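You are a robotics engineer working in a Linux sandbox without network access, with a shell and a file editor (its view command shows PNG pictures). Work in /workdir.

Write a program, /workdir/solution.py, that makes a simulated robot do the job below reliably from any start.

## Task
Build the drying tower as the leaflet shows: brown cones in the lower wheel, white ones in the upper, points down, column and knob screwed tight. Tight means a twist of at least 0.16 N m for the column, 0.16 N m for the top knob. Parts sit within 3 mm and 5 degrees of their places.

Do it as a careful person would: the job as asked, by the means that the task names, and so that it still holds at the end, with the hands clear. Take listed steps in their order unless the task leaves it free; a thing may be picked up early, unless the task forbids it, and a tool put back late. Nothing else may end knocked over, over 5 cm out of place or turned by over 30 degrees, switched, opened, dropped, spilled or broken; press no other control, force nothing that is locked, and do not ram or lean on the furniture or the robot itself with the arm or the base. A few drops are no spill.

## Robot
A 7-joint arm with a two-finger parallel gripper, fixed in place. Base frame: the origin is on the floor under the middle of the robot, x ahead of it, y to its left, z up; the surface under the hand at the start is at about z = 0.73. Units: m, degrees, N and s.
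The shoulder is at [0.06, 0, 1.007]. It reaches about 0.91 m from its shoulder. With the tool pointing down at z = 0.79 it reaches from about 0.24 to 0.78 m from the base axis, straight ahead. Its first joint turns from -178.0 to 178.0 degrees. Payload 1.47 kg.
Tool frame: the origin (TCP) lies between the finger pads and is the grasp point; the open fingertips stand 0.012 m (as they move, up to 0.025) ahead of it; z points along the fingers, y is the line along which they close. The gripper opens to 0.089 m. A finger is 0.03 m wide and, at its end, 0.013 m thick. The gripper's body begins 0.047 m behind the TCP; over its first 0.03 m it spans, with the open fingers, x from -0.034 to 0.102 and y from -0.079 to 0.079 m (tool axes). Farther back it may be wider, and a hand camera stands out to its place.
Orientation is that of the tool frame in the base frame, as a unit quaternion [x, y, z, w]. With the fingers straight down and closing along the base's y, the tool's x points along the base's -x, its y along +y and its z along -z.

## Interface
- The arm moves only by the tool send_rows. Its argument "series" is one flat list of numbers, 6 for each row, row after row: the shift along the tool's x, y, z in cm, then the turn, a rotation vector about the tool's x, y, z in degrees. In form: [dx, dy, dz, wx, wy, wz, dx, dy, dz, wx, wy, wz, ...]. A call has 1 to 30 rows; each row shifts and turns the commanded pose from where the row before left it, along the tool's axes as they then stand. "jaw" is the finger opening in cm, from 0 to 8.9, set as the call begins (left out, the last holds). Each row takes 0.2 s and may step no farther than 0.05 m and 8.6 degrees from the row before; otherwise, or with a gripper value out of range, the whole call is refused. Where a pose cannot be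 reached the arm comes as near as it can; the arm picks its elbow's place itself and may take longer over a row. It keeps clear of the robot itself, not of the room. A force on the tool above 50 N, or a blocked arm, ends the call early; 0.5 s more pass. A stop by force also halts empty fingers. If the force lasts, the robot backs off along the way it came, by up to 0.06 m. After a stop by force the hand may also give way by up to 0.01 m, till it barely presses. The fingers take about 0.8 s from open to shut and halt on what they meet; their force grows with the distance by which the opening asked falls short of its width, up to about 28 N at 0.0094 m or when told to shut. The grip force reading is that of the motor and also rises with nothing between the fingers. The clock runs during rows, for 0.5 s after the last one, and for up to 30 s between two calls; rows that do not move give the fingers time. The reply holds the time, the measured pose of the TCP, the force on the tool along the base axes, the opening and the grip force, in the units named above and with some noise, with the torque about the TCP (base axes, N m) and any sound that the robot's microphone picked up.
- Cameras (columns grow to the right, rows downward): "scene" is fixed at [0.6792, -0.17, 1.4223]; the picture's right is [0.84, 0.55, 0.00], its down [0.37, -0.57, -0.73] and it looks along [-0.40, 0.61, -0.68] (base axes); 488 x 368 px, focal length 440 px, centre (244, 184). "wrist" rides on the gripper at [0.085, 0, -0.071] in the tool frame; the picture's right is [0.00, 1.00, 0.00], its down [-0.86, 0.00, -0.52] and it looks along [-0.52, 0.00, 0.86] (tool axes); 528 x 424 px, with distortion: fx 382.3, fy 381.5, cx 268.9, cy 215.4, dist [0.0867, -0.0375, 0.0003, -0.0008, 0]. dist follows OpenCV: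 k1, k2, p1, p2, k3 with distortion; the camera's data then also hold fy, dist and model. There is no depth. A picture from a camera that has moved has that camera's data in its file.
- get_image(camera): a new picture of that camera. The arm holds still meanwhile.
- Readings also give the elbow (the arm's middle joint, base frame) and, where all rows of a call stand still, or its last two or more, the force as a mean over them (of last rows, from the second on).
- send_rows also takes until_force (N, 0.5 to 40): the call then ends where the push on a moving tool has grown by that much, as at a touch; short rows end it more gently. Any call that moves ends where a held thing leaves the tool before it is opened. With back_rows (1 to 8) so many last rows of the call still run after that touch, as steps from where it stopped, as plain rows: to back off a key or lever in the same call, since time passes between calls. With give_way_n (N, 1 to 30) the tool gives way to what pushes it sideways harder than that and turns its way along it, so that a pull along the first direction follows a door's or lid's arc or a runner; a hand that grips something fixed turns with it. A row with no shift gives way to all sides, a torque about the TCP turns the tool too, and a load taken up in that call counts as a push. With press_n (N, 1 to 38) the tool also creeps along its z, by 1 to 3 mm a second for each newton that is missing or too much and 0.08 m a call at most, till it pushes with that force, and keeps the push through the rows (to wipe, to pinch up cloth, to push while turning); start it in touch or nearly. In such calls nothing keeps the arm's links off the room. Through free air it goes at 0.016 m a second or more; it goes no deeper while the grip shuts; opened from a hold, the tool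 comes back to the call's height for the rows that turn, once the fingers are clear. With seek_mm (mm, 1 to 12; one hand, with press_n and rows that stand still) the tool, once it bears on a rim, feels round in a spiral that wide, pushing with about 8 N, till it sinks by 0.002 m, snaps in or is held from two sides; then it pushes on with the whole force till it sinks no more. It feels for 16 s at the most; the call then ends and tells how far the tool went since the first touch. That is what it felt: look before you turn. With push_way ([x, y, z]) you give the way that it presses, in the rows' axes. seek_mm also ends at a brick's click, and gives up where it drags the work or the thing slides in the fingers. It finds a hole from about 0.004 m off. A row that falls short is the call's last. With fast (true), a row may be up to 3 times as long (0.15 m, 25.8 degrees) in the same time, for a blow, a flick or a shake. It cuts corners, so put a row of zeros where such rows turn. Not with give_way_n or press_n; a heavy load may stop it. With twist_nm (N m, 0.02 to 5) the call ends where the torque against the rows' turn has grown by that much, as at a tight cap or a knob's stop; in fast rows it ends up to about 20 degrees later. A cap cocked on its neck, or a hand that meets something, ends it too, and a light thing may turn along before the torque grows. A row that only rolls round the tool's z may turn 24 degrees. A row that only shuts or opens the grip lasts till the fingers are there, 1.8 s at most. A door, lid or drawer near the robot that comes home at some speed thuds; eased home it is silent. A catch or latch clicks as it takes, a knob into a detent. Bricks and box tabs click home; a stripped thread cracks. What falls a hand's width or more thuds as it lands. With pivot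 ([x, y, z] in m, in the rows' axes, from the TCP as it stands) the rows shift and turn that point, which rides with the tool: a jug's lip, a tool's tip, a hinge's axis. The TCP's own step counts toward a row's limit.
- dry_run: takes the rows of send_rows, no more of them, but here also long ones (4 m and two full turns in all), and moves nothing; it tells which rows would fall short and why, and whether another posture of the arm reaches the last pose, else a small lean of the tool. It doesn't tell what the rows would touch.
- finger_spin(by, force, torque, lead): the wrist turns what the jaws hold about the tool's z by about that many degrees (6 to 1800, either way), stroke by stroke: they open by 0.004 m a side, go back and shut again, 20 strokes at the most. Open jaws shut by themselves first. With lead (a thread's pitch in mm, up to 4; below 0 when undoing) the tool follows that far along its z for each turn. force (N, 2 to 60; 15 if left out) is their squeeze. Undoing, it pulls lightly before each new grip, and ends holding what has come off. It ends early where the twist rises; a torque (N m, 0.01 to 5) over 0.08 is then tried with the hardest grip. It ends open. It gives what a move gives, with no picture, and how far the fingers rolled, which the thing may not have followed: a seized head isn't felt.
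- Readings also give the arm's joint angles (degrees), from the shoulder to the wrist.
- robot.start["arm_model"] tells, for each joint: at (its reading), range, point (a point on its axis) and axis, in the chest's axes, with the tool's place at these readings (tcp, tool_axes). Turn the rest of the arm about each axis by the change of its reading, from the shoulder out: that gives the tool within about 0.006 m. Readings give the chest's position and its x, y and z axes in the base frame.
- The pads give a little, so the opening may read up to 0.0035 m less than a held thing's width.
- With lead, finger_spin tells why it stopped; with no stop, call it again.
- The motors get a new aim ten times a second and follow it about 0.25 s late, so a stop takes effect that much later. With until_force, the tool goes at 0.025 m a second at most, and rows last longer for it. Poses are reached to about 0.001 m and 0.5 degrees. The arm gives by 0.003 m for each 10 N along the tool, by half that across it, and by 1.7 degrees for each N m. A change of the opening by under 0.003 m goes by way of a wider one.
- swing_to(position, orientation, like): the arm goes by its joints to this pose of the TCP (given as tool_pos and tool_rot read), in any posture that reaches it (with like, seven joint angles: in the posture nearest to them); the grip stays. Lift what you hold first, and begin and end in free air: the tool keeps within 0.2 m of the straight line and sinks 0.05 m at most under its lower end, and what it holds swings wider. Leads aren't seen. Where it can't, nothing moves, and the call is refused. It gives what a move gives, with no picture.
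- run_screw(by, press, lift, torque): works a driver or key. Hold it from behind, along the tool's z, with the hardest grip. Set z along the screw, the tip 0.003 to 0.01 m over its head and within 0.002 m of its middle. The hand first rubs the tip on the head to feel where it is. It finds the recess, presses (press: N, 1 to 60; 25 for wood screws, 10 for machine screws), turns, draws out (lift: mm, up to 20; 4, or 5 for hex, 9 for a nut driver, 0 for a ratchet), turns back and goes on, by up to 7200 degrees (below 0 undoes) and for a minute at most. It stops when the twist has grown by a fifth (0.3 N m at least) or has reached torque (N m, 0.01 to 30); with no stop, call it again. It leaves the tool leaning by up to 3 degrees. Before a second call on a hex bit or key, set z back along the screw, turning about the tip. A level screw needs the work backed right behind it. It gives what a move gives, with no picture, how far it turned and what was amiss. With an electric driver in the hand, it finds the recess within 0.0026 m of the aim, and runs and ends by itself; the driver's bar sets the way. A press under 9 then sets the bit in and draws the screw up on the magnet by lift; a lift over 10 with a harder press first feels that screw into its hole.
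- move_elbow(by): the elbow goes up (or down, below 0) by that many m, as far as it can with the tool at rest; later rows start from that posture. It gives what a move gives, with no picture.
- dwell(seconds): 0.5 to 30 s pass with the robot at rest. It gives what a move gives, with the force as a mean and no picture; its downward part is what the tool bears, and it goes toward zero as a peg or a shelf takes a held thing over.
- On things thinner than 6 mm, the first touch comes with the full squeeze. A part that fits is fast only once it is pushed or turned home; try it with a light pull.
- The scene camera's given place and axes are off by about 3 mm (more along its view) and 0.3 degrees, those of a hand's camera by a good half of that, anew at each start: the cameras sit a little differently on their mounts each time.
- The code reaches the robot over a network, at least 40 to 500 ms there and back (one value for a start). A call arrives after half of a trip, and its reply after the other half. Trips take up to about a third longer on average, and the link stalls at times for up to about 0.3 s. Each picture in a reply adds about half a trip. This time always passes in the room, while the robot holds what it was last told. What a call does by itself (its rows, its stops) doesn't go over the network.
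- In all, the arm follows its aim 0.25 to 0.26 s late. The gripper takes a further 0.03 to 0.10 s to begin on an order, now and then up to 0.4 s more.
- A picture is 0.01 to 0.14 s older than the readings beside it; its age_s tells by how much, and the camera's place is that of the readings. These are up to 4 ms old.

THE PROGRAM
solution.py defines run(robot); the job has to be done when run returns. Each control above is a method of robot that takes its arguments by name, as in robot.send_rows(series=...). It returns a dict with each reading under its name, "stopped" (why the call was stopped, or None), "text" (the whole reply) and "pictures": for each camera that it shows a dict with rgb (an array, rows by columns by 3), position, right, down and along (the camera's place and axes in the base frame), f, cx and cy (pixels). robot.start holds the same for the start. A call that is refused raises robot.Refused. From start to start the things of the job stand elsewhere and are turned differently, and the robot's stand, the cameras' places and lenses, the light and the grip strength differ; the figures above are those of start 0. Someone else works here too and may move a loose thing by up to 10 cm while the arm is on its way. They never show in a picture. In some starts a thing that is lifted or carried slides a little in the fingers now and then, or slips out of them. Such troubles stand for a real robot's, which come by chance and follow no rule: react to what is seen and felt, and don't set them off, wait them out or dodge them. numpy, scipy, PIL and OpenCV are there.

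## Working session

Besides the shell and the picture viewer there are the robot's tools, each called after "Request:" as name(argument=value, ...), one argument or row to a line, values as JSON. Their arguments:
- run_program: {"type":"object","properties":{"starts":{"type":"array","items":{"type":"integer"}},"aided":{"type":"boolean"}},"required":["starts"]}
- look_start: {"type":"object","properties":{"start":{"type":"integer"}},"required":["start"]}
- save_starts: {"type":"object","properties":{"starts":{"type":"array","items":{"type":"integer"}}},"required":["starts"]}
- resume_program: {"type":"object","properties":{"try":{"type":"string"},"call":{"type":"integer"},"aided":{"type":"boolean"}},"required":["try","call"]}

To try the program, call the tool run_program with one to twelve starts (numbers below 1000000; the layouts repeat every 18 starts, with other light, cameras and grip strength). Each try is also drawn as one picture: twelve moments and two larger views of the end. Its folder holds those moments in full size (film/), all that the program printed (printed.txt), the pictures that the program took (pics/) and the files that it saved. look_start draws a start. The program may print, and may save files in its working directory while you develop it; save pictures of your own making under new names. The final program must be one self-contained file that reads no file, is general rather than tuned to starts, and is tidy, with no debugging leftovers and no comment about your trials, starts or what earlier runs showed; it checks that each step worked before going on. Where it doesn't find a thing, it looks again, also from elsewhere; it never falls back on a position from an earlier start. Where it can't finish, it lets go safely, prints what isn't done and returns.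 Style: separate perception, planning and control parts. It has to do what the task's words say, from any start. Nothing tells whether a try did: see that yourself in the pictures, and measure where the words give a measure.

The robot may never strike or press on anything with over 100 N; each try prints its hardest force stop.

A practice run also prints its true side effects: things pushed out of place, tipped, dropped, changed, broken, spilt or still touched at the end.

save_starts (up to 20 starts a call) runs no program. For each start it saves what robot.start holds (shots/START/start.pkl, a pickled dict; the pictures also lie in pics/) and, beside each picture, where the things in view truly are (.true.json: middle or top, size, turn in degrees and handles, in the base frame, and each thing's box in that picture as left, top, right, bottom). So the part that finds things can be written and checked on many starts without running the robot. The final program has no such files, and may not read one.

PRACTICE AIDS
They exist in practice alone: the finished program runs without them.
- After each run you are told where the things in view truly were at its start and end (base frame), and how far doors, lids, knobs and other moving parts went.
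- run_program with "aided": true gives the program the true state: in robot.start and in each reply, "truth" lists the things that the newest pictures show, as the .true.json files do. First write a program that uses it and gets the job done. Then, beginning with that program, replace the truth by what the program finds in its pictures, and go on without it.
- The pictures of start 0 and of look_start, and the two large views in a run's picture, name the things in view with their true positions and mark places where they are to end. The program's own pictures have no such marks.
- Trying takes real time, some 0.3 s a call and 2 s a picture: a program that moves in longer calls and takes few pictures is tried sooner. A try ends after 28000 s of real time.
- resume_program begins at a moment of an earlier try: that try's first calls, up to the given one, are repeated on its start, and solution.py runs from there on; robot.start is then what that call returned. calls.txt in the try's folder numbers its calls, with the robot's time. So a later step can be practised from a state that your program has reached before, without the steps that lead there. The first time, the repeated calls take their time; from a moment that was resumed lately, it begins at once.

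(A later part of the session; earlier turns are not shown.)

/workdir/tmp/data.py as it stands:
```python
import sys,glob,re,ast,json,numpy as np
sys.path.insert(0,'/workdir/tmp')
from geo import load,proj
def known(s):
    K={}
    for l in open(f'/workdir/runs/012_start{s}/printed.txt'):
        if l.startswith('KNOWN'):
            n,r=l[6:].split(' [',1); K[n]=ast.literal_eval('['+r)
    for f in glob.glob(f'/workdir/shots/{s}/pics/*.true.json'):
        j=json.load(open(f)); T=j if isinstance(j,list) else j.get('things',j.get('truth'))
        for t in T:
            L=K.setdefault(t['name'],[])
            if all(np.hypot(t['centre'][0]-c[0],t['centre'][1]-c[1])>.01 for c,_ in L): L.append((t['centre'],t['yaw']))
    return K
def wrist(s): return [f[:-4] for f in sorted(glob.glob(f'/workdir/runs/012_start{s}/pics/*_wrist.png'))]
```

View /workdir/tmp/m.png

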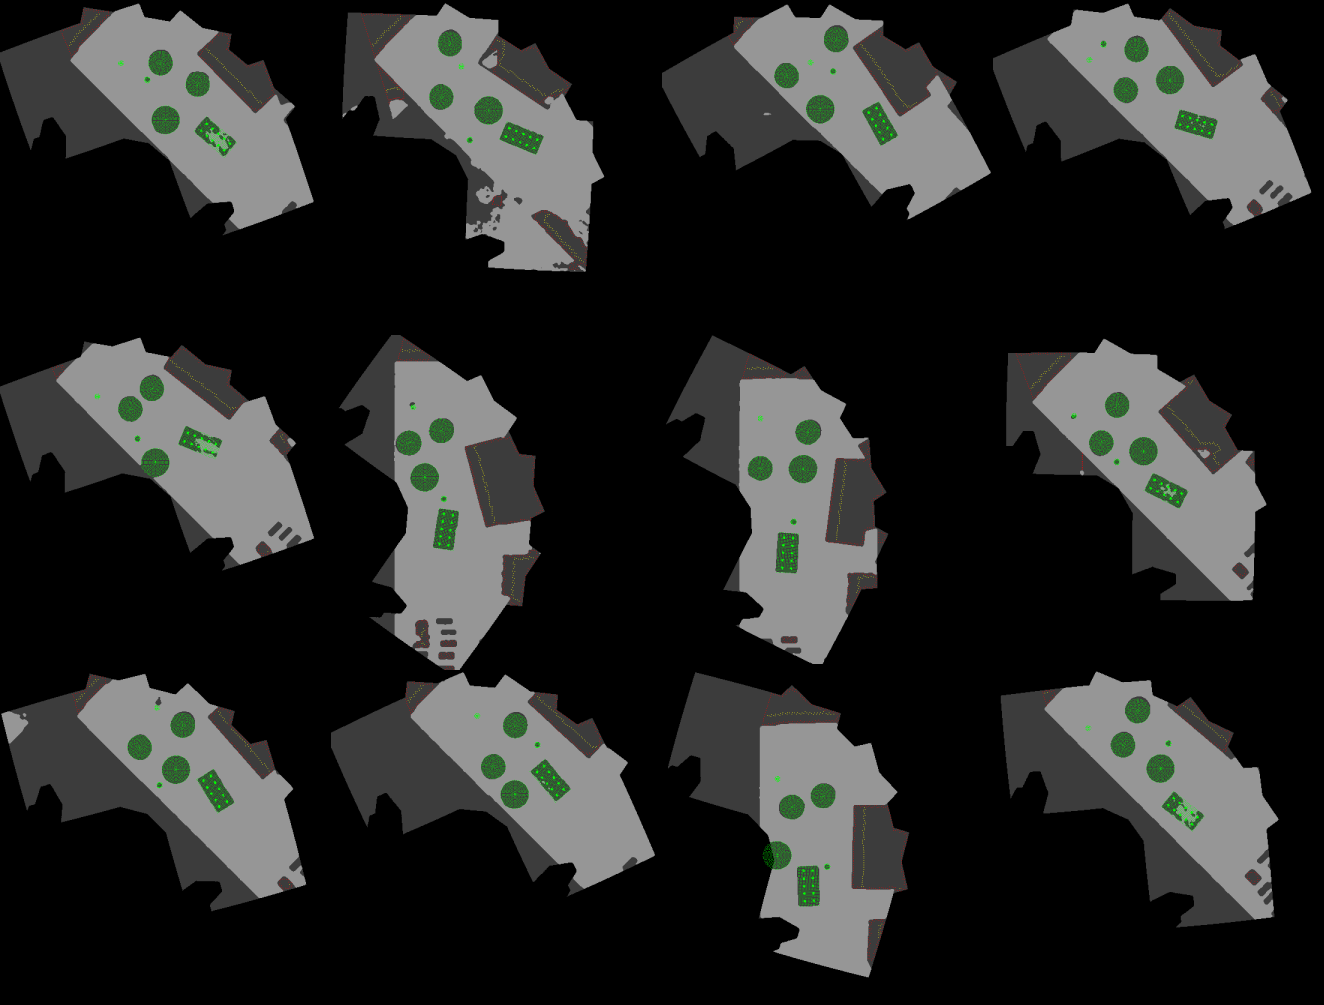

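```bash
cd /workdir && ls && wc -l src/*.py dev/*.py && cat src/p1_kit.py
```

```text
dev
pics
runs
shots
solution.py
src
start0
tmp
  225 src/p1_kit.py
  186 src/p2_see.py
  246 src/p3_map.py
   47 src/p4_plan.py
   79 src/p5_arm.py
   48 dev/base.py
   31 dev/main_data.py
  862 total
"""Builds the cone drying tower.

The file has five parts: the shapes of the kit and the hand, perception (pictures to poses),
planning (poses to grasps and ways), control (the robot's calls) and the job itself.
Lengths are in metres, angles in degrees, poses in the robot's base frame.
"""
import functools
import itertools
from dataclasses import dataclass, field, replace

import cv2
import numpy as np
from scipy.optimize import least_squares
from scipy.spatial.transform import Rotation

# ======================================================================================
# Shapes of the kit and of the hand
# ======================================================================================

TABLE = 0.73
UP = np.array([0.0, 0.0, 1.0])
SHOULDER = np.array([0.06, 0.0])


def unit(vector):
    return vector / np.maximum(np.linalg.norm(vector, axis=-1, keepdims=True), 1e-12)


def heading(angle):
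    """The level unit vector at this angle from the base's x."""
    return np.array([np.cos(np.radians(angle)), np.sin(np.radians(angle)), 0.0])


def bearing(vector):
    return float(np.degrees(np.arctan2(vector[1], vector[0])))


def azimuth(point):
    return bearing(point[:2] - SHOULDER)


def reach_of(point):
    return level_distance(point, SHOULDER)


def wrap(angle, period=360.0):
    return (angle + period / 2) % period - period / 2


def about_z(angle):
    return Rotation.from_euler("z", angle, degrees=True)


def at_height(point, z):
    return np.array([point[0], point[1], z])


def level_distance(a, b):
    return float(np.hypot(a[0] - b[0], a[1] - b[1]))


def circle(radius, height, count):
    angles = np.linspace(0, 2 * np.pi, count, endpoint=False)
    return np.c_[radius * np.cos(angles), radius * np.sin(angles), np.full(count, height)]


@dataclass(frozen=True)
class Pose:
    position: np.ndarray
    rotation: Rotation = field(default_factory=Rotation.identity)

    def __mul__(self, other):
        return Pose(self.apply(other.position), self.rotation * other.rotation)

    def apply(self, points):
        return self.rotation.apply(points) + self.position

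    def inverse(self):
        back = self.rotation.inv()
        return Pose(-back.apply(self.position), back)

    def shifted(self, offset):
        return Pose(self.position + offset, self.rotation)

    @property
    def axis(self):
        return self.rotation.apply(UP)

    @property
    def yaw(self):
        return bearing(self.rotation.apply([1.0, 0.0, 0.0]))

    @property
    def lean(self):
        return float(np.degrees(np.arccos(np.clip(self.axis[2], -1, 1))))


class Turned:
    """A turned part: (height, radius) pairs from its underside up, and the rims of its holes."""

    def __init__(self, name, profile, rims=()):
        self.name = name
        self.profile = np.array(profile)
        self.rims = [(0.0, 0.0, h, r) for h, r in profile] + list(rims)
        self.height, self.radius = self.profile.max(axis=0)
        corners = np.vstack([self.profile, [self.height, 0.0]])
        rings = np.vstack([np.linspace(a, b, int(np.linalg.norm(b - a) / 0.007) + 2)
                           for a, b in zip(corners, corners[1:])])
        self.skin = np.vstack([circle(r, h, max(int(r * 900), 6)) for h, r in rings])

    def distance(self, points):
        """Distance of points in the part's frame from its surface, below zero inside."""
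        h, r = points[..., 2], np.hypot(points[..., 0], points[..., 1])
        nearest = np.full(h.shape, np.inf)
        for (h0, r0), (h1, r1) in zip(self.profile, self.profile[1:]):
            if h1 > h0:
                sideways = r - np.interp(h, [h0, h1], [r0, r1])
                nearest = np.minimum(nearest, box_distance([sideways, np.maximum(h0 - h, h - h1)]))
        return nearest

    def edges(self, eye):
        """Points and tangents of the rims and of the flanks' outlines as seen from the eye."""
        points, tangents = [], []
        for x, y, h, r in self.rims:
            count = int(np.clip(r * 2500, 24, 90))
            points.append(circle(r, h, count) + [x, y, 0.0])
            tangents.append(np.cross(UP, circle(1.0, 0.0, count)))
        for (h0, r0), (h1, r1) in zip(self.profile, self.profile[1:]):
            if h1 - h0 < 0.008:
                continue
            slope = (r1 - r0) / (h1 - h0)
            cosine = (r0 + slope * (eye[2] - h0)) / max(np.hypot(eye[0], eye[1]), 1e-6)
            if abs(cosine) >= 1:
                continue
            h = np.arange(h0 + 0.002, h1 - 0.001, 0.002)
            for side in (-1, 1):
                out = heading(bearing(eye) + side * np.degrees(np.arccos(cosine)))
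                points.append(np.outer(r0 + slope * (h - h0), out) + np.outer(h, UP))
                tangents.append(np.tile(UP + slope * out, (len(h), 1)))
        return np.vstack(points), np.vstack(tangents)


class Slab:
    """A box that stands on its underside."""

    def __init__(self, name, length, width, height):
        self.name = name
        self.half = np.array([length, width, height]) / 2
        self.height, self.radius = height, float(np.hypot(length, width)) / 2
        x, y = (np.linspace(-half, half, int(half / 0.0035)) for half in self.half[:2])
        self.skin = np.array(list(itertools.product(x, y, [height])))

    def distance(self, points):
        excess = np.abs(points - self.half[2] * UP) - self.half
        return box_distance([excess[..., 0], excess[..., 1], excess[..., 2]])

    def edges(self, eye):
        corners = np.array([(-1, -1, 2), (1, -1, 2), (1, 1, 2), (-1, 1, 2)]) * self.half
        points, tangents = [], []
        for a, b in zip(corners, np.roll(corners, -1, axis=0)):
            for drop in (0.0, self.height):
                points.append(np.linspace(a, b, 26)[1:-1] - drop * UP)
                tangents.append(np.tile(unit(b - a), (24, 1)))
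        return np.vstack(points), np.vstack(tangents)


def box_distance(excess):
    """Signed distance from a box, given by how far a point lies beyond it along each axis."""
    excess = np.array(excess)
    return np.sqrt((np.maximum(excess, 0) ** 2).sum(axis=0)) + np.minimum(excess.max(axis=0), 0)


@dataclass(eq=False)
class Body:
    shape: object
    pose: Pose

    @property
    def position(self):
        return self.pose.position

    def point(self, height):
        return self.pose.apply(height * UP)

    def distance(self, points):
        local = (points - self.position) @ self.pose.rotation.as_matrix()
        return self.shape.distance(local)


HOLE_CIRCLE, HOLE_STEP, DISC = 0.046, 72.0, 0.024
WHEEL_HOLES = [HOLE_CIRCLE * heading(k * HOLE_STEP) + DISC * UP for k in range(5)]
FOOT = Turned("foot", [(0, .07), (.01, .07), (.01, .016), (.02, .016), (.02, .005), (.059, .005),
                       (.059, .004), (.0705, .004)])
WHEEL = Turned("wheel", [(0, .06), (DISC, .06), (DISC, .016), (.04, .016)],
               [(0, 0, .04, .0054)] + [(*hole, .006) for hole in WHEEL_HOLES])
COLUMN = Turned("column", [(0, .013), (.02, .013), (.02, .012), (.0625, .012), (.0625, .005),
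                           (.1015, .005), (.1015, .004), (.1125, .004)])
KNOB = Turned("knob", [(0, .011), (.006, .011), (.006, .0147), (.018, .0147), (.0222, .0127)])
BROWN = Turned("brown cone", [(0, .003), (.084, .006)])
WHITE = Turned("white cone", [(0, .003), (.084, .006)])
BLOCK = Slab("carrying block", 0.198, 0.098, 0.03)
BLOCK_SLOTS = [np.array([0.038 * i, side * 0.0225, 0.008]) for side in (-1, 1) for i in range(-2, 3)]


def fingertip(opening):
    """How far the fingertips stand ahead of the TCP."""
    return -0.030 + float(np.sqrt(0.055 ** 2 - (opening / 2 - 0.009) ** 2))


def finger_boxes(opening):
    """The fingers as boxes in the tool frame, each as its ranges in x, y and z."""
    tip, inner = fingertip(opening), opening / 2
    steps = [(0.015, 0.008, 0.0, 0.02), (0.015, 0.013, 0.018, 0.05), (0.017, 0.024, 0.04, 0.075)]
    return [((-half, half), (side * inner, side * (inner + thick)), (tip - far, tip - near))
            for side in (-1, 1) for half, thick, near, far in steps]


def hand_boxes(opening):
    """The fingers, their links, the gripper's body, the camera and the wrist."""
    links = opening / 2 + 0.035
    return finger_boxes(opening) + [((-0.018, 0.018), (-links, -opening / 2), (-0.047, -0.03)),
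                                    ((-0.018, 0.018), (opening / 2, links), (-0.047, -0.03)),
                                    ((-0.034, 0.034), (-0.079, 0.079), (-0.08, -0.047)),
                                    ((0.03, 0.11), (-0.025, 0.025), (-0.13, -0.047)),
                                    ((-0.05, 0.05), (-0.07, 0.07), (-0.3, -0.08))]
```

```bash
cd /workdir && cat src/p2_see.py
```

```text
# ======================================================================================
# Perception
# ======================================================================================

class View:
    """One picture with its camera. The mount is the camera's offset from its given pose."""

    def __init__(self, picture, mount=np.zeros(6), tool=None, opening=None):
        self.image = cv2.GaussianBlur(np.asarray(picture["rgb"], np.float32), (0, 0), 0.7)
        self.focal = np.array([picture["f"], picture.get("fy", picture["f"])])
        self.centre = np.array([picture["cx"], picture["cy"]])
        self.distortion = picture.get("dist", [0.0] * 5)
        axes = np.column_stack([picture["right"], picture["down"], picture["along"]])
        self.given = Pose(np.array(picture["position"], float), Rotation.from_matrix(axes))
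        self.tool = tool
        self.remount(mount)
        self.clear = np.zeros(self.image.shape[:2], np.float32)
        self.clear[3:-3, 3:-3] = 1
        if tool is not None:
            for box in finger_boxes(opening):
                corners = self.project(tool.apply(list(itertools.product(*box))))
                hull = cv2.convexHull(np.round(corners).astype(np.int32))
                cv2.fillConvexPoly(self.clear, hull, 0)
                cv2.polylines(self.clear, [hull], True, 0, 7 if mount.any() else 25)

    def remount(self, mount):
        pose = self.given * Pose(mount[:3], Rotation.from_rotvec(mount[3:]))
        self.eye, self.axes = pose.position, pose.rotation.as_matrix()

    def project(self, points):
        local = (points - self.eye) @ self.axes
        depth = np.maximum(local[..., 2], 1e-3)
        x, y = local[..., 0] / depth, local[..., 1] / depth
        k1, k2, p1, p2, k3 = self.distortion
        r2 = np.minimum(x * x + y * y, 1.5)
        gain = 1 + r2 * (k1 + r2 * (k2 + r2 * k3))
        bent = np.stack([x * gain + 2 * p1 * x * y + p2 * (r2 + 2 * x * x),
                         y * gain + 2 * p2 * x * y + p1 * (r2 + 2 * y * y)], axis=-1)
        return bent * self.focal + self.centre


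def sample(image, pixels):
    """Values of an image at pixel positions (any shape, ending in 2); zero outside it."""
    pixels = np.clip(pixels, -1e4, 1e4).astype(np.float32)
    grid = pixels.reshape(len(pixels), -1, 2)
    return cv2.remap(image, grid, None, cv2.INTER_LINEAR).reshape(pixels.shape[:-1] + image.shape[2:])


def in_sight(view, points, bodies):
    """Which points neither the fingers nor any of the bodies hide."""
    free = sample(view.clear, view.project(points)) > 0.99
    rays = unit(view.eye - points)
    along = points[:, None] + rays[:, None] * np.arange(0.002, 0.2, 0.003)[:, None]
    for body in bodies:
        middle = body.point(body.shape.height / 2) - points
        near = np.linalg.norm(np.cross(middle, rays), axis=1) < np.hypot(body.shape.radius, body.shape.height / 2)
        near &= free
        if near.any():
            free[near] = body.distance(along[near]).min(axis=1) > -0.0002
    return free


class Outline:
    """The visible edges of a body in one view, with the picture's contrast across each."""

    STEP = 0.5

    def __init__(self, view, body, others, reach):
        self.view = view
        local, tangents = body.shape.edges(body.pose.inverse().apply(view.eye))
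        points = body.pose.apply(local)
        keep = in_sight(view, points, [body, *others])
        self.local, points = local[keep], points[keep]
        self.pixels = view.project(points)
        self.offsets = np.arange(-reach - 1, reach + 1.01, self.STEP)
        if not keep.any():
            self.normals, self.contrast = self.pixels, np.zeros((0, len(self.offsets)))
            return
        along = unit(view.project(points + 1e-4 * body.pose.rotation.apply(tangents[keep])) - self.pixels)
        self.normals = along[:, ::-1] * [1, -1]
        line = self.pixels[:, None] + self.normals[:, None] * self.offsets[:, None]
        colours = sum(sample(view.image, line + k * along[:, None]) for k in (-1, 0, 1)) / 3
        slope = np.linalg.norm(np.gradient(colours, self.STEP, axis=1), axis=2)
        self.contrast = slope / (colours.mean(axis=(1, 2))[:, None] + 30) * (sample(view.clear, line) > 0.99)

    def moved(self, pose):
        """How far each edge point moves across its edge, in pixels, if the body has this pose."""
        return ((self.view.project(pose.apply(self.local)) - self.pixels) * self.normals).sum(axis=1)

    def agreement(self, moves):
        """Summed contrast for each column of edge movements."""
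        scaled = self.contrast / (self.contrast.max(axis=1, keepdims=True) + 0.04)
        index = np.round((moves - self.offsets[0]) / self.STEP).astype(int)
        return np.take_along_axis(scaled, np.clip(index, 0, len(self.offsets) - 1), axis=1).sum(axis=0)

    def peaks(self):
        """Offset of the likeliest edge from each point, and how much that edge counts."""
        left, middle, right = self.contrast[:, :-2], self.contrast[:, 1:-1], self.contrast[:, 2:]
        nearness = np.exp(-(self.offsets[1:-1] / self.offsets[-1]) ** 2)
        merit = middle * nearness * (middle > left) * (middle >= right) * (left > 0) * (right > 0)
        rows, best = np.arange(len(merit)), merit.argmax(axis=1)
        a, b, c = left[rows, best], middle[rows, best], right[rows, best]
        offset = self.offsets[1:-1][best] + self.STEP * np.clip((c - a) / (4 * b - 2 * a - 2 * c + 1e-9), -1, 1)
        return offset, (merit[rows, best] > 0) * b ** 2 / (b ** 2 + 0.04 ** 2)


def nudged(pose, change, pivot):
    """The pose shifted by change[:3] and turned by the rotation vector change[3:] about the pivot."""
    turn = Rotation.from_rotvec(change[3:])
    return Pose(pivot + turn.apply(pose.position - pivot) + change[:3], turn * pose.rotation)


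SLIDE = np.diag([0.01, 0.01, 0, 0, 0, 0])[:2]
SLIDE_AND_SPIN = np.diag([0.01, 0.01, 0, 0, 0, 0.3])[[0, 1, 5]]
ANY_WAY = np.diag([0.01, 0.01, 0.01, 0.2, 0.2, 0.2])


def search(views, body, ways, extent, others=(), pivot=None, reach=24):
    """The best match of the body's edges on a grid of changes: each way, times -extent to extent."""
    pivot = body.position if pivot is None else pivot
    grid = np.array(list(itertools.product(np.linspace(-extent, extent, 41), repeat=len(ways))))
    total = np.zeros(len(grid))
    for view in views:
        outline = Outline(view, body, others, reach)
        if len(outline.local):
            rates = np.column_stack([outline.moved(nudged(body.pose, 0.01 * way, pivot)) / 0.01 for way in ways])
            total += outline.agreement(rates @ grid.T)
    best = grid[np.argmax(total - 1e-3 * np.abs(grid).sum(axis=1))]
    return replace(body, pose=nudged(body.pose, best @ ways, pivot))


def fit(views, body, ways, others=(), pivot=None, reaches=(4, 3, 2, 2)):
    """Fits the body to the edges near its outline. Each way is a change of pose of likely size.

    Returns the fitted body and the share of its visible edges that the pictures confirm.
    """
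    pivot = body.position if pivot is None else pivot
    start, amounts, share = body.pose, np.zeros(len(ways)), 0.0
    for reach in reaches:
        outlines = [o for o in (Outline(v, body, others, reach) for v in views) if len(o.local)]
        if sum(len(o.local) for o in outlines) < 12:
            return body, 0.0
        offsets, weights = map(np.concatenate, zip(*(o.peaks() for o in outlines)))
        trials = [nudged(start, (amounts + 0.01 * e) @ ways, pivot) for e in np.eye(len(ways))]
        rates = np.column_stack([np.concatenate([o.moved(p) for o in outlines]) / 0.01 for p in trials])
        step = np.zeros(len(ways))
        for _ in range(6):
            trust = weights / (1 + ((rates @ step - offsets) / (0.35 * reach)) ** 2) ** 2
            step = np.linalg.solve(rates.T @ (trust[:, None] * rates) + np.eye(len(ways)),
                                   rates.T @ (trust * offsets) - amounts)
        amounts += step
        body = replace(body, pose=nudged(start, amounts @ ways, pivot))
        share = float(np.mean(weights * (np.abs(rates @ step - offsets) < 1.0)))
    return body, share


def calibrate(sightings):
    """The hand camera's offset from its given pose, from views of upright bodies on the table.

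    Each sighting is a body and the views that show it. Returns None if too few edges were found.
    """
    marks = []
    for number, (body, views) in enumerate(sightings):
        for view in views:
            single = search([view], body, SLIDE, 0.8)
            single, share = fit([view], single, ANY_WAY[[0, 1, 2, 5]])
            outline = Outline(view, single, (), 2)
            if share > 0.35 and len(outline.local) > 60:
                offsets, weights = outline.peaks()
                marks.append((number, view, single.pose.rotation.apply(outline.local), outline.normals,
                              outline.pixels + outline.normals * offsets[:, None], np.sqrt(weights)))
    if len(marks) < 4:
        return None
    scale = np.array([0.003] * 3 + [0.004] * 3)

    def misfit(values):
        errors = [values[:6]]
        for number, view, points, normals, pixels, weights in marks:
            view.remount(values[:6] * scale)
            place = sightings[number][0].position + 0.003 * np.append(values[6 + 2 * number:][:2], 0)
            errors.append(((view.project(points + place) - pixels) * normals).sum(axis=1) * weights)
        return np.concatenate(errors)

    return least_squares(misfit, np.zeros(6 + 2 * len(sightings)), loss="soft_l1", f_scale=0.5).x[:6] * scale
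```

```bash
cd /workdir && cat src/p3_map.py src/p4_plan.py src/p5_arm.py
```

```text
def tints(view):
    """Redness, blueness and lightness of each pixel, as logarithms."""
    red, green, blue = np.moveaxis(np.log(view.image + 4), 2, 0)
    return red - green, blue - green, (red + green + blue) / 3


def table_tint(views):
    """Redness and blueness of the bare table: the commonest warm tint in the pictures."""
    red, blue, light = np.concatenate([np.reshape(tints(v), (3, -1))[:, ::7] for v in views], axis=1)
    warm = (red - blue > 0.15) & (light > np.median(light) - 0.2)
    tint = np.median(red[warm]), np.median(blue[warm])
    for _ in range(3):
        near = warm & (np.hypot(red - tint[0], blue - tint[1]) < 0.1)
        tint = np.median(red[near]), np.median(blue[near])
    return tint


def above(value, limit, softness):
    return np.clip(0.5 + (value - limit) / (2 * softness), 0, 1)


def local_mean(value, weight, default):
    """The weighted mean around each pixel; it tends to the default where there is little weight."""
    return (cv2.blur(value * weight, (91, 91)) + 0.05 * default) / (cv2.blur(weight, (91, 91)) + 0.05)


@functools.lru_cache(maxsize=8)
def materials(view, tint):
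    """How much each pixel looks like each material, judged against the table around it."""
    red, blue, light = tints(view)
    glare = (view.image[..., 0] > 248) & (view.image[..., 2] < view.image[..., 1] - 12)
    red, blue = (red - tint[0]) * ~glare, (blue - tint[1]) * ~glare
    wooden = above(-np.hypot(red / 0.08, blue / 0.1), -1.2, 0.3) * view.clear
    light = light - local_mean(light, wooden, np.average(light, weights=wooden + 1e-3))
    wooden *= above(light, -0.25, 0.1) * ~glare
    red, blue = (value - np.clip(local_mean(value, wooden, 0.0), -0.05, 0.05) * ~glare for value in (red, blue))
    wooden = above(-np.hypot(red / 0.08, blue / 0.1), -1, 0.3)
    colourless = above(red, -0.27, 0.04) * above(-blue, -0.48, 0.05)
    neutral = above(blue - red, 0.17, 0.07) * colourless
    found = {
        "table": wooden * above(light, -0.75, 0.15),
        "blue": above(blue, 0.5, 0.06),
        "green": above(-red, 0.25, 0.04) * above(-blue, -0.3, 0.06),
        "black": neutral * above(-light, 0.62, 0.15),
        "pale": neutral * above(light, -0.62, 0.15),
        "white": above(blue - red, 0.1, 0.06) * colourless,
        "dark wood": above(red, 0.02, 0.03) * above(-light, 0.4, 0.1),
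        "brown": above(red - blue, 0.3, 0.06),
    }
    return {name: (value * view.clear).astype(np.float32) for name, value in found.items()}


class TableMap:
    """Several views of the table, merged on a level grid around the robot."""

    CELL, SPAN, VIEW_SPAN = 0.003, 0.95, 0.45

    def __init__(self, views, tint):
        self.views = views
        self.materials = [materials(view, tint) for view in views]
        eyes = np.array([view.eye[:2] for view in views])
        low = np.maximum(eyes.min(axis=0) - self.VIEW_SPAN, SHOULDER - self.SPAN)
        high = np.minimum(eyes.max(axis=0) + self.VIEW_SPAN, SHOULDER + self.SPAN)
        self.cells = np.stack(np.meshgrid(*(np.arange(a, b, self.CELL) for a, b in zip(low, high))), axis=-1)
        self.pixels = {}

    def index(self, points):
        """Row and column of the cells under these points."""
        cell = np.round((points[..., :2] - self.cells[0, 0]) / self.CELL).astype(int)
        cell = np.clip(cell, 0, np.array(self.cells.shape[1::-1]) - 1)
        return cell[..., 1], cell[..., 0]

    def layers(self, material, height):
        """For each view: the material and the visibility on a plane this high over the table."""
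        if height not in self.pixels:
            plane = np.dstack([self.cells, np.full(self.cells.shape[:2], TABLE + height)])
            self.pixels[height] = [view.project(plane).astype(np.float32) for view in self.views]
        return [(sample(found[material], pixels), sample(view.clear, pixels))
                for view, found, pixels in zip(self.views, self.materials, self.pixels[height])]

    def share(self, material, height, kernel):
        """The material's share under the kernel at each cell; it fades where little was seen."""
        amount, seen = np.sum(self.layers(material, height), axis=0)
        kernel = kernel.astype(np.float32) / kernel.sum()
        return cv2.filter2D(amount, -1, kernel) / np.maximum(cv2.filter2D(seen, -1, kernel), 0.7)

    def stencil(self, radius):
        ticks = np.arange(-int(radius / self.CELL), int(radius / self.CELL) + 1) * self.CELL
        return np.meshgrid(ticks, ticks)

    def ring(self, material, height, inner, outer):
        distance = np.hypot(*self.stencil(outer))
        return self.share(material, height, (distance >= inner) & (distance <= outer))

    def peaks(self, score, least, apart):
        """Places on the table where the score peaks, the best first."""
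        score, places = score.copy(), []
        while score.max() > least and len(places) < 8:
            row, column = np.unravel_index(score.argmax(), score.shape)
            places.append((at_height(self.cells[row, column], TABLE), float(score.max())))
            cv2.circle(score, (int(column), int(row)), int(apart / self.CELL), 0, -1)
        return places

    def candidates(self, shape):
        """Places where the colours suggest that this part stands upright on the table."""
        if shape is FOOT:
            score = self.ring("green", 0.01, 0.025, 0.07) - self.ring("green", 0.01, 0.073, 0.085)
        elif shape is WHEEL:
            score = self.ring("blue", DISC, 0.022, 0.06) - self.ring("blue", DISC, 0.066, 0.075)
        elif shape is KNOB:
            score = self.ring("black", 0.015, 0, 0.015) * self.ring("table", 0.0, 0.027, 0.04) ** 2
        else:
            metal = self.ring("pale", 0.062, 0, 0.012) + self.ring("pale", 0.1, 0, 0.005)
            score = metal / 2 * self.ring("table", 0.062, 0.022, 0.04) ** 2
        return self.peaks(score, 0.2, max(shape.radius, 0.02))

    def block(self):
        """The pose in which the carrying block best covers the dark wood, and how well."""
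        wood, seen = np.sum(self.layers("dark wood", BLOCK.height), axis=0)
        rough = self.ring("dark wood", BLOCK.height, 0, 0.07) * self.ring("table", 0.0, 0.11, 0.14)
        best = (None, 0.0)
        x, y = self.stencil(BLOCK.radius + 0.02)
        for place, _ in self.peaks(rough, 0.1, 0.12):
            row, column = self.index(place)
            size = len(x) // 2 + 25
            window = np.s_[max(row - size, 0):row + size, max(column - size, 0):column + size]
            for yaw in range(0, 180, 3):
                along, across = (np.abs(x * h[0] + y * h[1]) for h in (heading(yaw), heading(yaw + 90)))
                beyond = np.maximum(along - BLOCK.half[0], across - BLOCK.half[1])
                kernel = (beyond < 0) * 1.0 - ((beyond > 0.003) & (beyond < 0.02))
                score = cv2.filter2D((wood / np.maximum(seen, 1))[window], -1, kernel / (beyond < 0).sum())
                if score.max() > best[1]:
                    cell = self.cells[window][np.unravel_index(score.argmax(), score.shape)]
                    best = (Pose(at_height(cell, TABLE), about_z(yaw)), float(score.max()))
        return best

    def bare(self):
        """The cells where some view shows the table, and the cells that any view shows."""
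        table, seen = np.max(self.layers("table", 0.0), axis=0)
        return cv2.medianBlur((table > 0.5).astype(np.uint8), 5) > 0, seen > 0.5


def colour_share(views, tint, body, material, others=()):
    """How much of the body's visible flank looks like the material; None if it is hidden."""
    values = []
    for view in views:
        heights = np.linspace(0.1, 0.85, 16) * body.shape.height
        points = body.pose.apply(np.outer(heights, UP))
        points = points[in_sight(view, points, others)]
        if len(points):
            values += list(sample(materials(view, tint)[material], view.project(points)))
    return float(np.mean(values)) if len(values) >= 4 else None


CONE_COLOURS = {BROWN: "brown", WHITE: "white"}


def cone_in(views, tint, pose, others):
    """The cone that stands in this pose, or None."""
    shares = {shape: colour_share(views, tint, Body(shape, pose), material, others) or 0.0
              for shape, material in CONE_COLOURS.items()}
    shape = max(shares, key=shares.get)
    return Body(shape, pose) if shares[shape] > 0.35 else None


def spin_to_holes(views, wheel, others=()):
    """The wheel turned so that its holes match those in the pictures."""
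    trials = [replace(wheel, pose=Pose(wheel.position, about_z(angle) * wheel.pose.rotation))
              for angle in range(0, int(HOLE_STEP), 3)]
    middles = np.array([trial.pose.apply(WHEEL_HOLES) for trial in trials]).reshape(-1, 3)
    light, count = np.zeros(len(trials)), np.zeros(len(trials))
    for view in views:
        seen = in_sight(view, middles, others).reshape(len(trials), -1)
        value = np.log(sample(view.image, view.project(middles)).mean(axis=-1) + 4).reshape(seen.shape)
        if seen.any():
            light += ((value - np.median(value[seen])) * seen).sum(axis=1)
            count += seen.sum(axis=1)
    return trials[int(np.argmin(light / (count + 1)))]


def locate(views, body, others=(), extent=0.8):
    """Finds an upright body near its pose. Returns it and the share of its edges that were confirmed."""
    body = search(views, body, SLIDE, extent, others)
    if body.shape is WHEEL:
        body = spin_to_holes(views, fit(views, body, SLIDE, others)[0], others)
    return fit(views, body, SLIDE_AND_SPIN if body.shape in (WHEEL, BLOCK) else SLIDE, others)


def find_upright(table, shape, count, others):
    """Up to so many parts of this shape that stand on the table clear of the others, surest first."""
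    found = []
    for place, colour in table.candidates(shape):
        if all(other.distance(place + 0.002 * UP) > shape.radius - 0.008 for other in others):
            body, edges = locate(table.views, Body(shape, Pose(place)), others)
            if colour * edges > 0.2:
                found.append((colour * edges, body))
    best = []
    for _, body in sorted(found, key=lambda item: -item[0]):
        if all(level_distance(body.position, other.position) > 1.5 * shape.radius for other in best):
            best.append(body)
    return best[:count]


def find_block(table, tint):
    """The carrying block and the cones that stand in it; an empty list if it is not found."""
    pose, score = table.block()
    if score < 0.3:
        return []
    block, _ = locate(table.views, Body(BLOCK, pose))
    slots = [block.pose * Pose(slot) for slot in BLOCK_SLOTS]
    cones = [cone_in(table.views, tint, slot, [block, *(Body(WHITE, s) for s in slots if s is not slot)])
             for slot in slots]
    return [block, *(cone for cone in cones if cone)]


class Surroundings:
    """What the table map tells beyond the known bodies: free room, the front edge, tall things."""

    TALL, LEAN = 0.28, 0.35

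    def __init__(self, table, bodies):
        self.table = table
        bare, seen = table.bare()
        floor = np.dstack([table.cells, np.full(bare.shape, TABLE + 0.008)])
        known = np.zeros_like(bare)
        for body in bodies:
            near = np.abs(table.cells - body.position[:2]).max(axis=-1) < body.shape.radius + 0.01
            known[near] |= body.distance(floor[near]) < 0.008
        self.room = cv2.distanceTransform((bare | known).astype(np.uint8), cv2.DIST_L2, 5) * table.CELL
        unknown = cv2.morphologyEx((seen & ~bare & ~known).astype(np.uint8), cv2.MORPH_OPEN, np.ones((11, 11)))
        radii = np.arange(0.15, table.SPAN, 0.01)
        rays = at_height(SHOULDER, TABLE) + circle(1.0, 0.0, 480)[:, None] * radii[:, None]
        inside = np.all((rays[..., :2] > table.cells[0, 0]) & (rays[..., :2] < table.cells[-1, -1]), axis=-1)
        past_edge = np.cumsum((bare | known)[table.index(rays)] & inside, axis=1) > 2
        tall = past_edge & inside & (unknown[table.index(rays)] > 0)
        points = []
        for height in np.arange(0.0, self.TALL, 0.02):
            solid = (tall & np.roll(tall, int(height * self.LEAN / 0.01), axis=1)).astype(np.uint8)
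            points.append(rays[solid > cv2.erode(solid, np.ones((3, 3)))] + height * UP)
        self.tall = np.vstack(points)

    def room_at(self, points):
        """How far the table reaches around these points, apart from the known bodies on it."""
        return self.room[self.table.index(points)]


# ======================================================================================
# Planning
# ======================================================================================

@dataclass(frozen=True)
class Aim:
    """A tool pose with the fingers closing along a level line.

    The roll is the bearing of the camera's side, counted from straight outward.
    The pitch swings the fingers from straight down toward that side.
    """

    position: np.ndarray
    roll: float = 0.0
    pitch: float = 0.0

    @staticmethod
    def of(pose):
        side = bearing(pose.rotation.apply([0.0, 1.0, 0.0])) + 90
        pitch = np.degrees(np.arctan2(pose.axis @ heading(side), -pose.axis[2]))
        return Aim(pose.position, wrap(side - azimuth(pose.position)), float(pitch))

    @property
    def side(self):
        return azimuth(self.position) + self.roll

    @property
    def pose(self):
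        return Pose(self.position, Rotation.from_euler("ZYX", [self.side, -self.pitch, 180], degrees=True))

    def shifted(self, offset):
        """The same orientation in the room at another place."""
        position = self.position + offset
        return Aim(position, self.roll + wrap(azimuth(self.position) - azimuth(position)), self.pitch)

    def toward(self, other, share):
        return Aim(self.position + share * (other.position - self.position),
                   self.roll + share * (other.roll - self.roll), self.pitch + share * (other.pitch - self.pitch))

    def line_to(self, other, step, turn=7.5):
        """Aims on the straight way to the other, no farther apart than the step and the turn."""
        length = np.linalg.norm(other.position - self.position)
        swept = abs(other.roll - self.roll) + np.degrees(length / min(reach_of(self.position), reach_of(other.position)))
        count = max(int(np.ceil(max(length / step, np.hypot(swept, other.pitch - self.pitch) / turn))), 1)
        return [self.toward(other, (k + 1) / count) for k in range(count)]


# ======================================================================================
# Control
# ======================================================================================

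class Setback(Exception):
    """A step did not work out, but the job may go on after a new look at the table."""


class Dropped(Setback):
    """The part has left the fingers."""


class Arm:
    """The robot's calls. Rows are relative, so the commanded pose is tracked here."""

    def __init__(self, robot):
        self.robot = robot
        self.mount = np.zeros(6)
        self.read(robot.start)
        self.commanded, self.exact = self.tool, False

    def read(self, reply):
        self.tool = Pose(np.array(reply["tool_pos"]), Rotation.from_quat(reply["tool_rot"]))
        self.opening = reply["opening"]
        self.force = np.array(reply.get("mean force", reply["force"]))
        self.stopped = reply.get("stopped")
        if self.stopped:
            self.commanded, self.exact = self.tool, False
        if self.stopped and "left the tool" in self.stopped:
            raise Dropped("the part slipped out of the fingers")

    @property
    def aim(self):
        return Aim.of(self.commanded)

    def send(self, poses, **options):
        """Sends the tool through the poses, a row for each. Tells whether it got to the end."""
        for first in range(0, len(poses), 30):
            series = []
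            for pose in poses[first:first + 30]:
                row = self.commanded.inverse() * pose
                series += [*(row.position * 100), *row.rotation.as_rotvec(degrees=True)]
                self.commanded = pose
            self.read(self.robot.send_rows(series=[float(x) for x in series], **options))
            if self.stopped:
                return False
        return True

    def move(self, *aims, step=0.035, **options):
        """Moves through free air by way of the aims, and eases into the last one."""
        way = [self.aim, *aims]
        poses = [a.pose for start, end in zip(way, way[1:]) for a in start.line_to(end, step)]
        before = Aim.of(poses[-2]) if len(poses) > 1 else way[0]
        poses[-1:] = [before.toward(way[-1], share).pose for share in (0.6, 0.85, 0.95, 0.985, 1.0)]
        if not self.send(poses, **options):
            raise Setback(f"a move was stopped: {self.stopped}")

    def feel(self, offset, force, step=0.004):
        """Shifts the tool slowly and stops at a touch. Tells whether it touched."""
        count = max(int(np.ceil(np.linalg.norm(offset) / step)), 1)
        return not self.send([self.commanded.shifted(offset * (k + 1) / count) for k in range(count)],
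                             until_force=force)

    def swing(self, aim):
        """Goes by the joints to the aim with the elbow up; the commanded pose is then exact."""
        pose = aim.pose
        like = [azimuth(aim.position), 10.0, 0.0, 100.0, 0.0, 80.0, -aim.roll]
        self.commanded, self.exact = pose, True
        self.read(self.robot.swing_to(position=pose.position.tolist(),
                                      orientation=pose.rotation.as_quat().tolist(), like=like))

    def grip(self, opening):
        self.send([self.commanded], jaw=opening * 100)

    def look(self):
        picture = self.robot.get_image(camera="wrist")["pictures"]["wrist"]
        return View(picture, self.mount, self.tool, self.opening)
```

```bash
cd /workdir && cat dev/main_data.py; cat tmp/t1.py; cat tmp/t7.py; cat tmp/t5.py
```

```text
def run(robot):
    import json
    a=Arm(robot); K={}
    def upd(r):
        for t in r.get('truth') or []:
            L=K.setdefault(t['name'],[])
            if all(level_distance(t['centre'],x['centre'])>.015 for x in L): L.append(t)
    log=[]
    def pic(tag):
        r=robot.get_image(camera='wrist'); upd(r)
        log.append(dict(tag=tag,pos=a.tool.position.tolist(),rot=a.tool.rotation.as_quat().tolist(),opening=a.opening))
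    upd(robot.start)
    c=robot.start['pictures']['scene']; p=np.array(c['position']); al=np.array(c['along']); mid=azimuth(p+al*(TABLE-p[2])/al[2])
    a.move(a.aim.shifted((1.15-a.aim.position[2])*UP))
    for d in(-45,-15,15,45):
        a.swing(Aim(at_height(SHOULDER+.52*heading(mid+d)[:2],1.2),0,31)); pic('survey')
    f=np.array(K['tower foot'][0]['centre'])
    a.swing(Aim(at_height(f,1.0),-135))
    for roll in(-135,-45,45,135):
        a.move(Aim(at_height(f,.90),roll)); pic('foot')
    def two(q,z,tag,op):
        if reach_of(q)>.69: return
        a.move(a.aim.shifted((.97-a.aim.position[2])*UP))
        u=np.array(q[:2])-SHOULDER; u=SHOULDER+u*min(1,.55/reach_of(q))
        a.move(Aim(at_height(u,.99),60),Aim(at_height(q,z),60),jaw=op); pic(tag)
        a.move(Aim(at_height(q,z),-30)); pic(tag)
    for n,z,op in(('column',.92,4.5),('top knob',.89,4.8),('brown cone',.92,2.4),('white cone',.92,2.4),('cone wheel',.90,5)):
        T=sorted(K.get(n,[]),key=lambda t:reach_of(t['centre']))
        for t in T[:1]: two(t['centre'],z,n,op)
    json.dump(dict(log=log,K=K),open('log.json','w'))
import sys,time; sys.path.insert(0,'/workdir/tmp')
from data import *
from PIL import Image
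for p in ('p1_kit','p2_see','p3_map','p4_plan'): exec(open(f'/workdir/src/{p}.py').read())
np.set_printoptions(precision=1,suppress=True,linewidth=200)
CAM=Pose(np.array([.085,0,-.071]),Rotation.from_matrix(np.column_stack([[0,1,0],[-.8566,0,-.516],[-.516,0,.8566]])))
def view(f,o):
    c=load(f); v=View(c); return View(c,tool=v.given*CAM.inverse(),opening=o)
def draw(v,bodies,others=(),size=60,s=4,centre=None):
    b=bodies[0]; u=v.project(b.point(b.shape.height/2)) if centre is None else np.array(centre); x0,y0=np.round(u).astype(int)-size
    M=np.float32([[s,0,-x0*s+(s-1)/2],[0,s,-y0*s+(s-1)/2]])
    im=cv2.warpAffine((255*(v.image/255)**.7).astype(np.uint8),M,(2*size*s,2*size*s),flags=cv2.INTER_CUBIC)
    for b in bodies:
        o=Outline(v,b,others,2)
        if len(o.local)==0: continue
        off,w=o.peaks()
        for p,d,k in zip(o.pixels,off,w):
            q=((p-[x0,y0])*s+(s-1)/2).round().astype(int); cv2.circle(im,tuple(map(int,q)),1,(0,255,0) if abs(d)<1 and k>.5 else (255,0,0),-1)
    return im
def sheet(ims,cols,out='/workdir/tmp/m.png'):
    h=max(i.shape[0] for i in ims); w=max(i.shape[1] for i in ims)
    W=np.zeros((h*((len(ims)+cols-1)//cols),w*cols,3),np.uint8)
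    for k,i in enumerate(ims): W[k//cols*h:k//cols*h+i.shape[0],k%cols*w:k%cols*w+i.shape[1]]=i
    Image.fromarray(W).save(out)
S13=[18,19,21,23,25,27,28,31,32,33,34,35]
def run13(s,mount=np.zeros(6)):
    j=json.load(open(f'/workdir/runs/013_start{s}/log.json')); fs=sorted(glob.glob(f'/workdir/runs/013_start{s}/pics/*_wrist.png'))[1:]
    V={}
    for f,l in zip(fs,j['log']): V.setdefault(l['tag'],[]).append(View(load(f[:-4]),mount,Pose(np.array(l['pos']),Rotation.from_quat(l['rot'])),l['opening']))
    return V,j['K']
def tb(t,sh,z=.73): return Body(sh,Pose(at_height(t['centre'],z),about_z(t['yaw'])))
exec(open('/workdir/tmp/t1.py').read())
import pickle
mounts=pickle.load(open('/workdir/tmp/mounts.pkl','rb')); ims=[]
for s in S13:
    V,K=run13(s,mounts[s]); V=V['survey']; t0=time.time()
    tint=table_tint(V); M=TableMap(V,tint); B=find_block(M,tint); out=f'{s} '
    for n,sh,c in(('tower foot',FOOT,1),('cone wheel',WHEEL,2),('top knob',KNOB,1),('column',COLUMN,1)):
        C=M.candidates(sh); out+=f'| {sh.name} '
        for p,sc in C[:c+2]:
            b,share=locate(V,Body(sh,Pose(p)),B); d=min(level_distance(b.position,q['centre']) for q in K[n]); out+=f'{sc:.2f}/{share:.2f}:{d*1e3:.0f} '
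        B+=find_upright(M,sh,c,B)
    nm={'foot':'tower foot','wheel':'cone wheel','knob':'top knob'}
    out+=f' n={len(B)} err '+' '.join('%.0f'%(1e3*min([level_distance(b.position,q['centre']) for q in K.get(nm.get(b.shape.name,b.shape.name),[])] or [-1])) for b in B)
    S=Surroundings(M,B)
    print(out,round(time.time()-t0,1),len(S.tall))
    bare,seen=M.bare(); im=np.dstack([bare*90+seen*60]*3).astype(np.uint8)
    for b in B: im[M.index(b.pose.apply(b.shape.skin))]=(0,255,0)
    im[M.index(S.tall[abs(S.tall[:,2]-.89)<.005])]=(255,255,0); im[M.index(S.tall[S.tall[:,2]<.74])]=(255,0,0)
    ims.append(cv2.resize(im[::-1],None,fx=.6,fy=.6,interpolation=cv2.INTER_AREA))
sheet(ims,4)
exec(open('/workdir/tmp/t1.py').read())
import pickle
np.set_printoptions(precision=1)
mounts=pickle.load(open('/workdir/tmp/mounts.pkl','rb')); ims=[]
for s in S13:
    V,K=run13(s,mounts[s]); out=f'{s}'
    blk=[tb(K['carrying block'][0],BLOCK)] if 'carrying block' in K else []
    for n,tag,sh,z in(('tower foot','foot',FOOT,.73),('cone wheel',None,WHEEL,.73),('column',None,COLUMN,.73),('top knob',None,KNOB,.73),('brown cone',None,BROWN,.738),('white cone',None,WHITE,.738)):
        vs=V.get(tag or n)
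        if not vs: continue
        t=min(K[n],key=lambda t:level_distance(t['centre'],vs[0].tool.position)); b0=tb(t,sh,z)
        b=search(vs,b0,SLIDE,.6,blk); b,share=fit(vs,b,SLIDE_AND_SPIN if sh is WHEEL else SLIDE,blk)
        single=[v.tool.rotation.inv().apply(fit([v],b,SLIDE,blk)[0].position-b.position)[:2]*1e3 for v in vs]
        out+=f' | {sh.name[:5]} {(b.position-b0.position)[:2]*1e3} {share:.2f} {np.mean(single,0)}'
        if s in(27,33): ims.append(draw(vs[0],[b],blk,size=130,s=2) if sh in(WHEEL,FOOT) else draw(vs[0],[b],blk,size=65,s=4) )
    print(out)
sheet(ims[:9],3)
```

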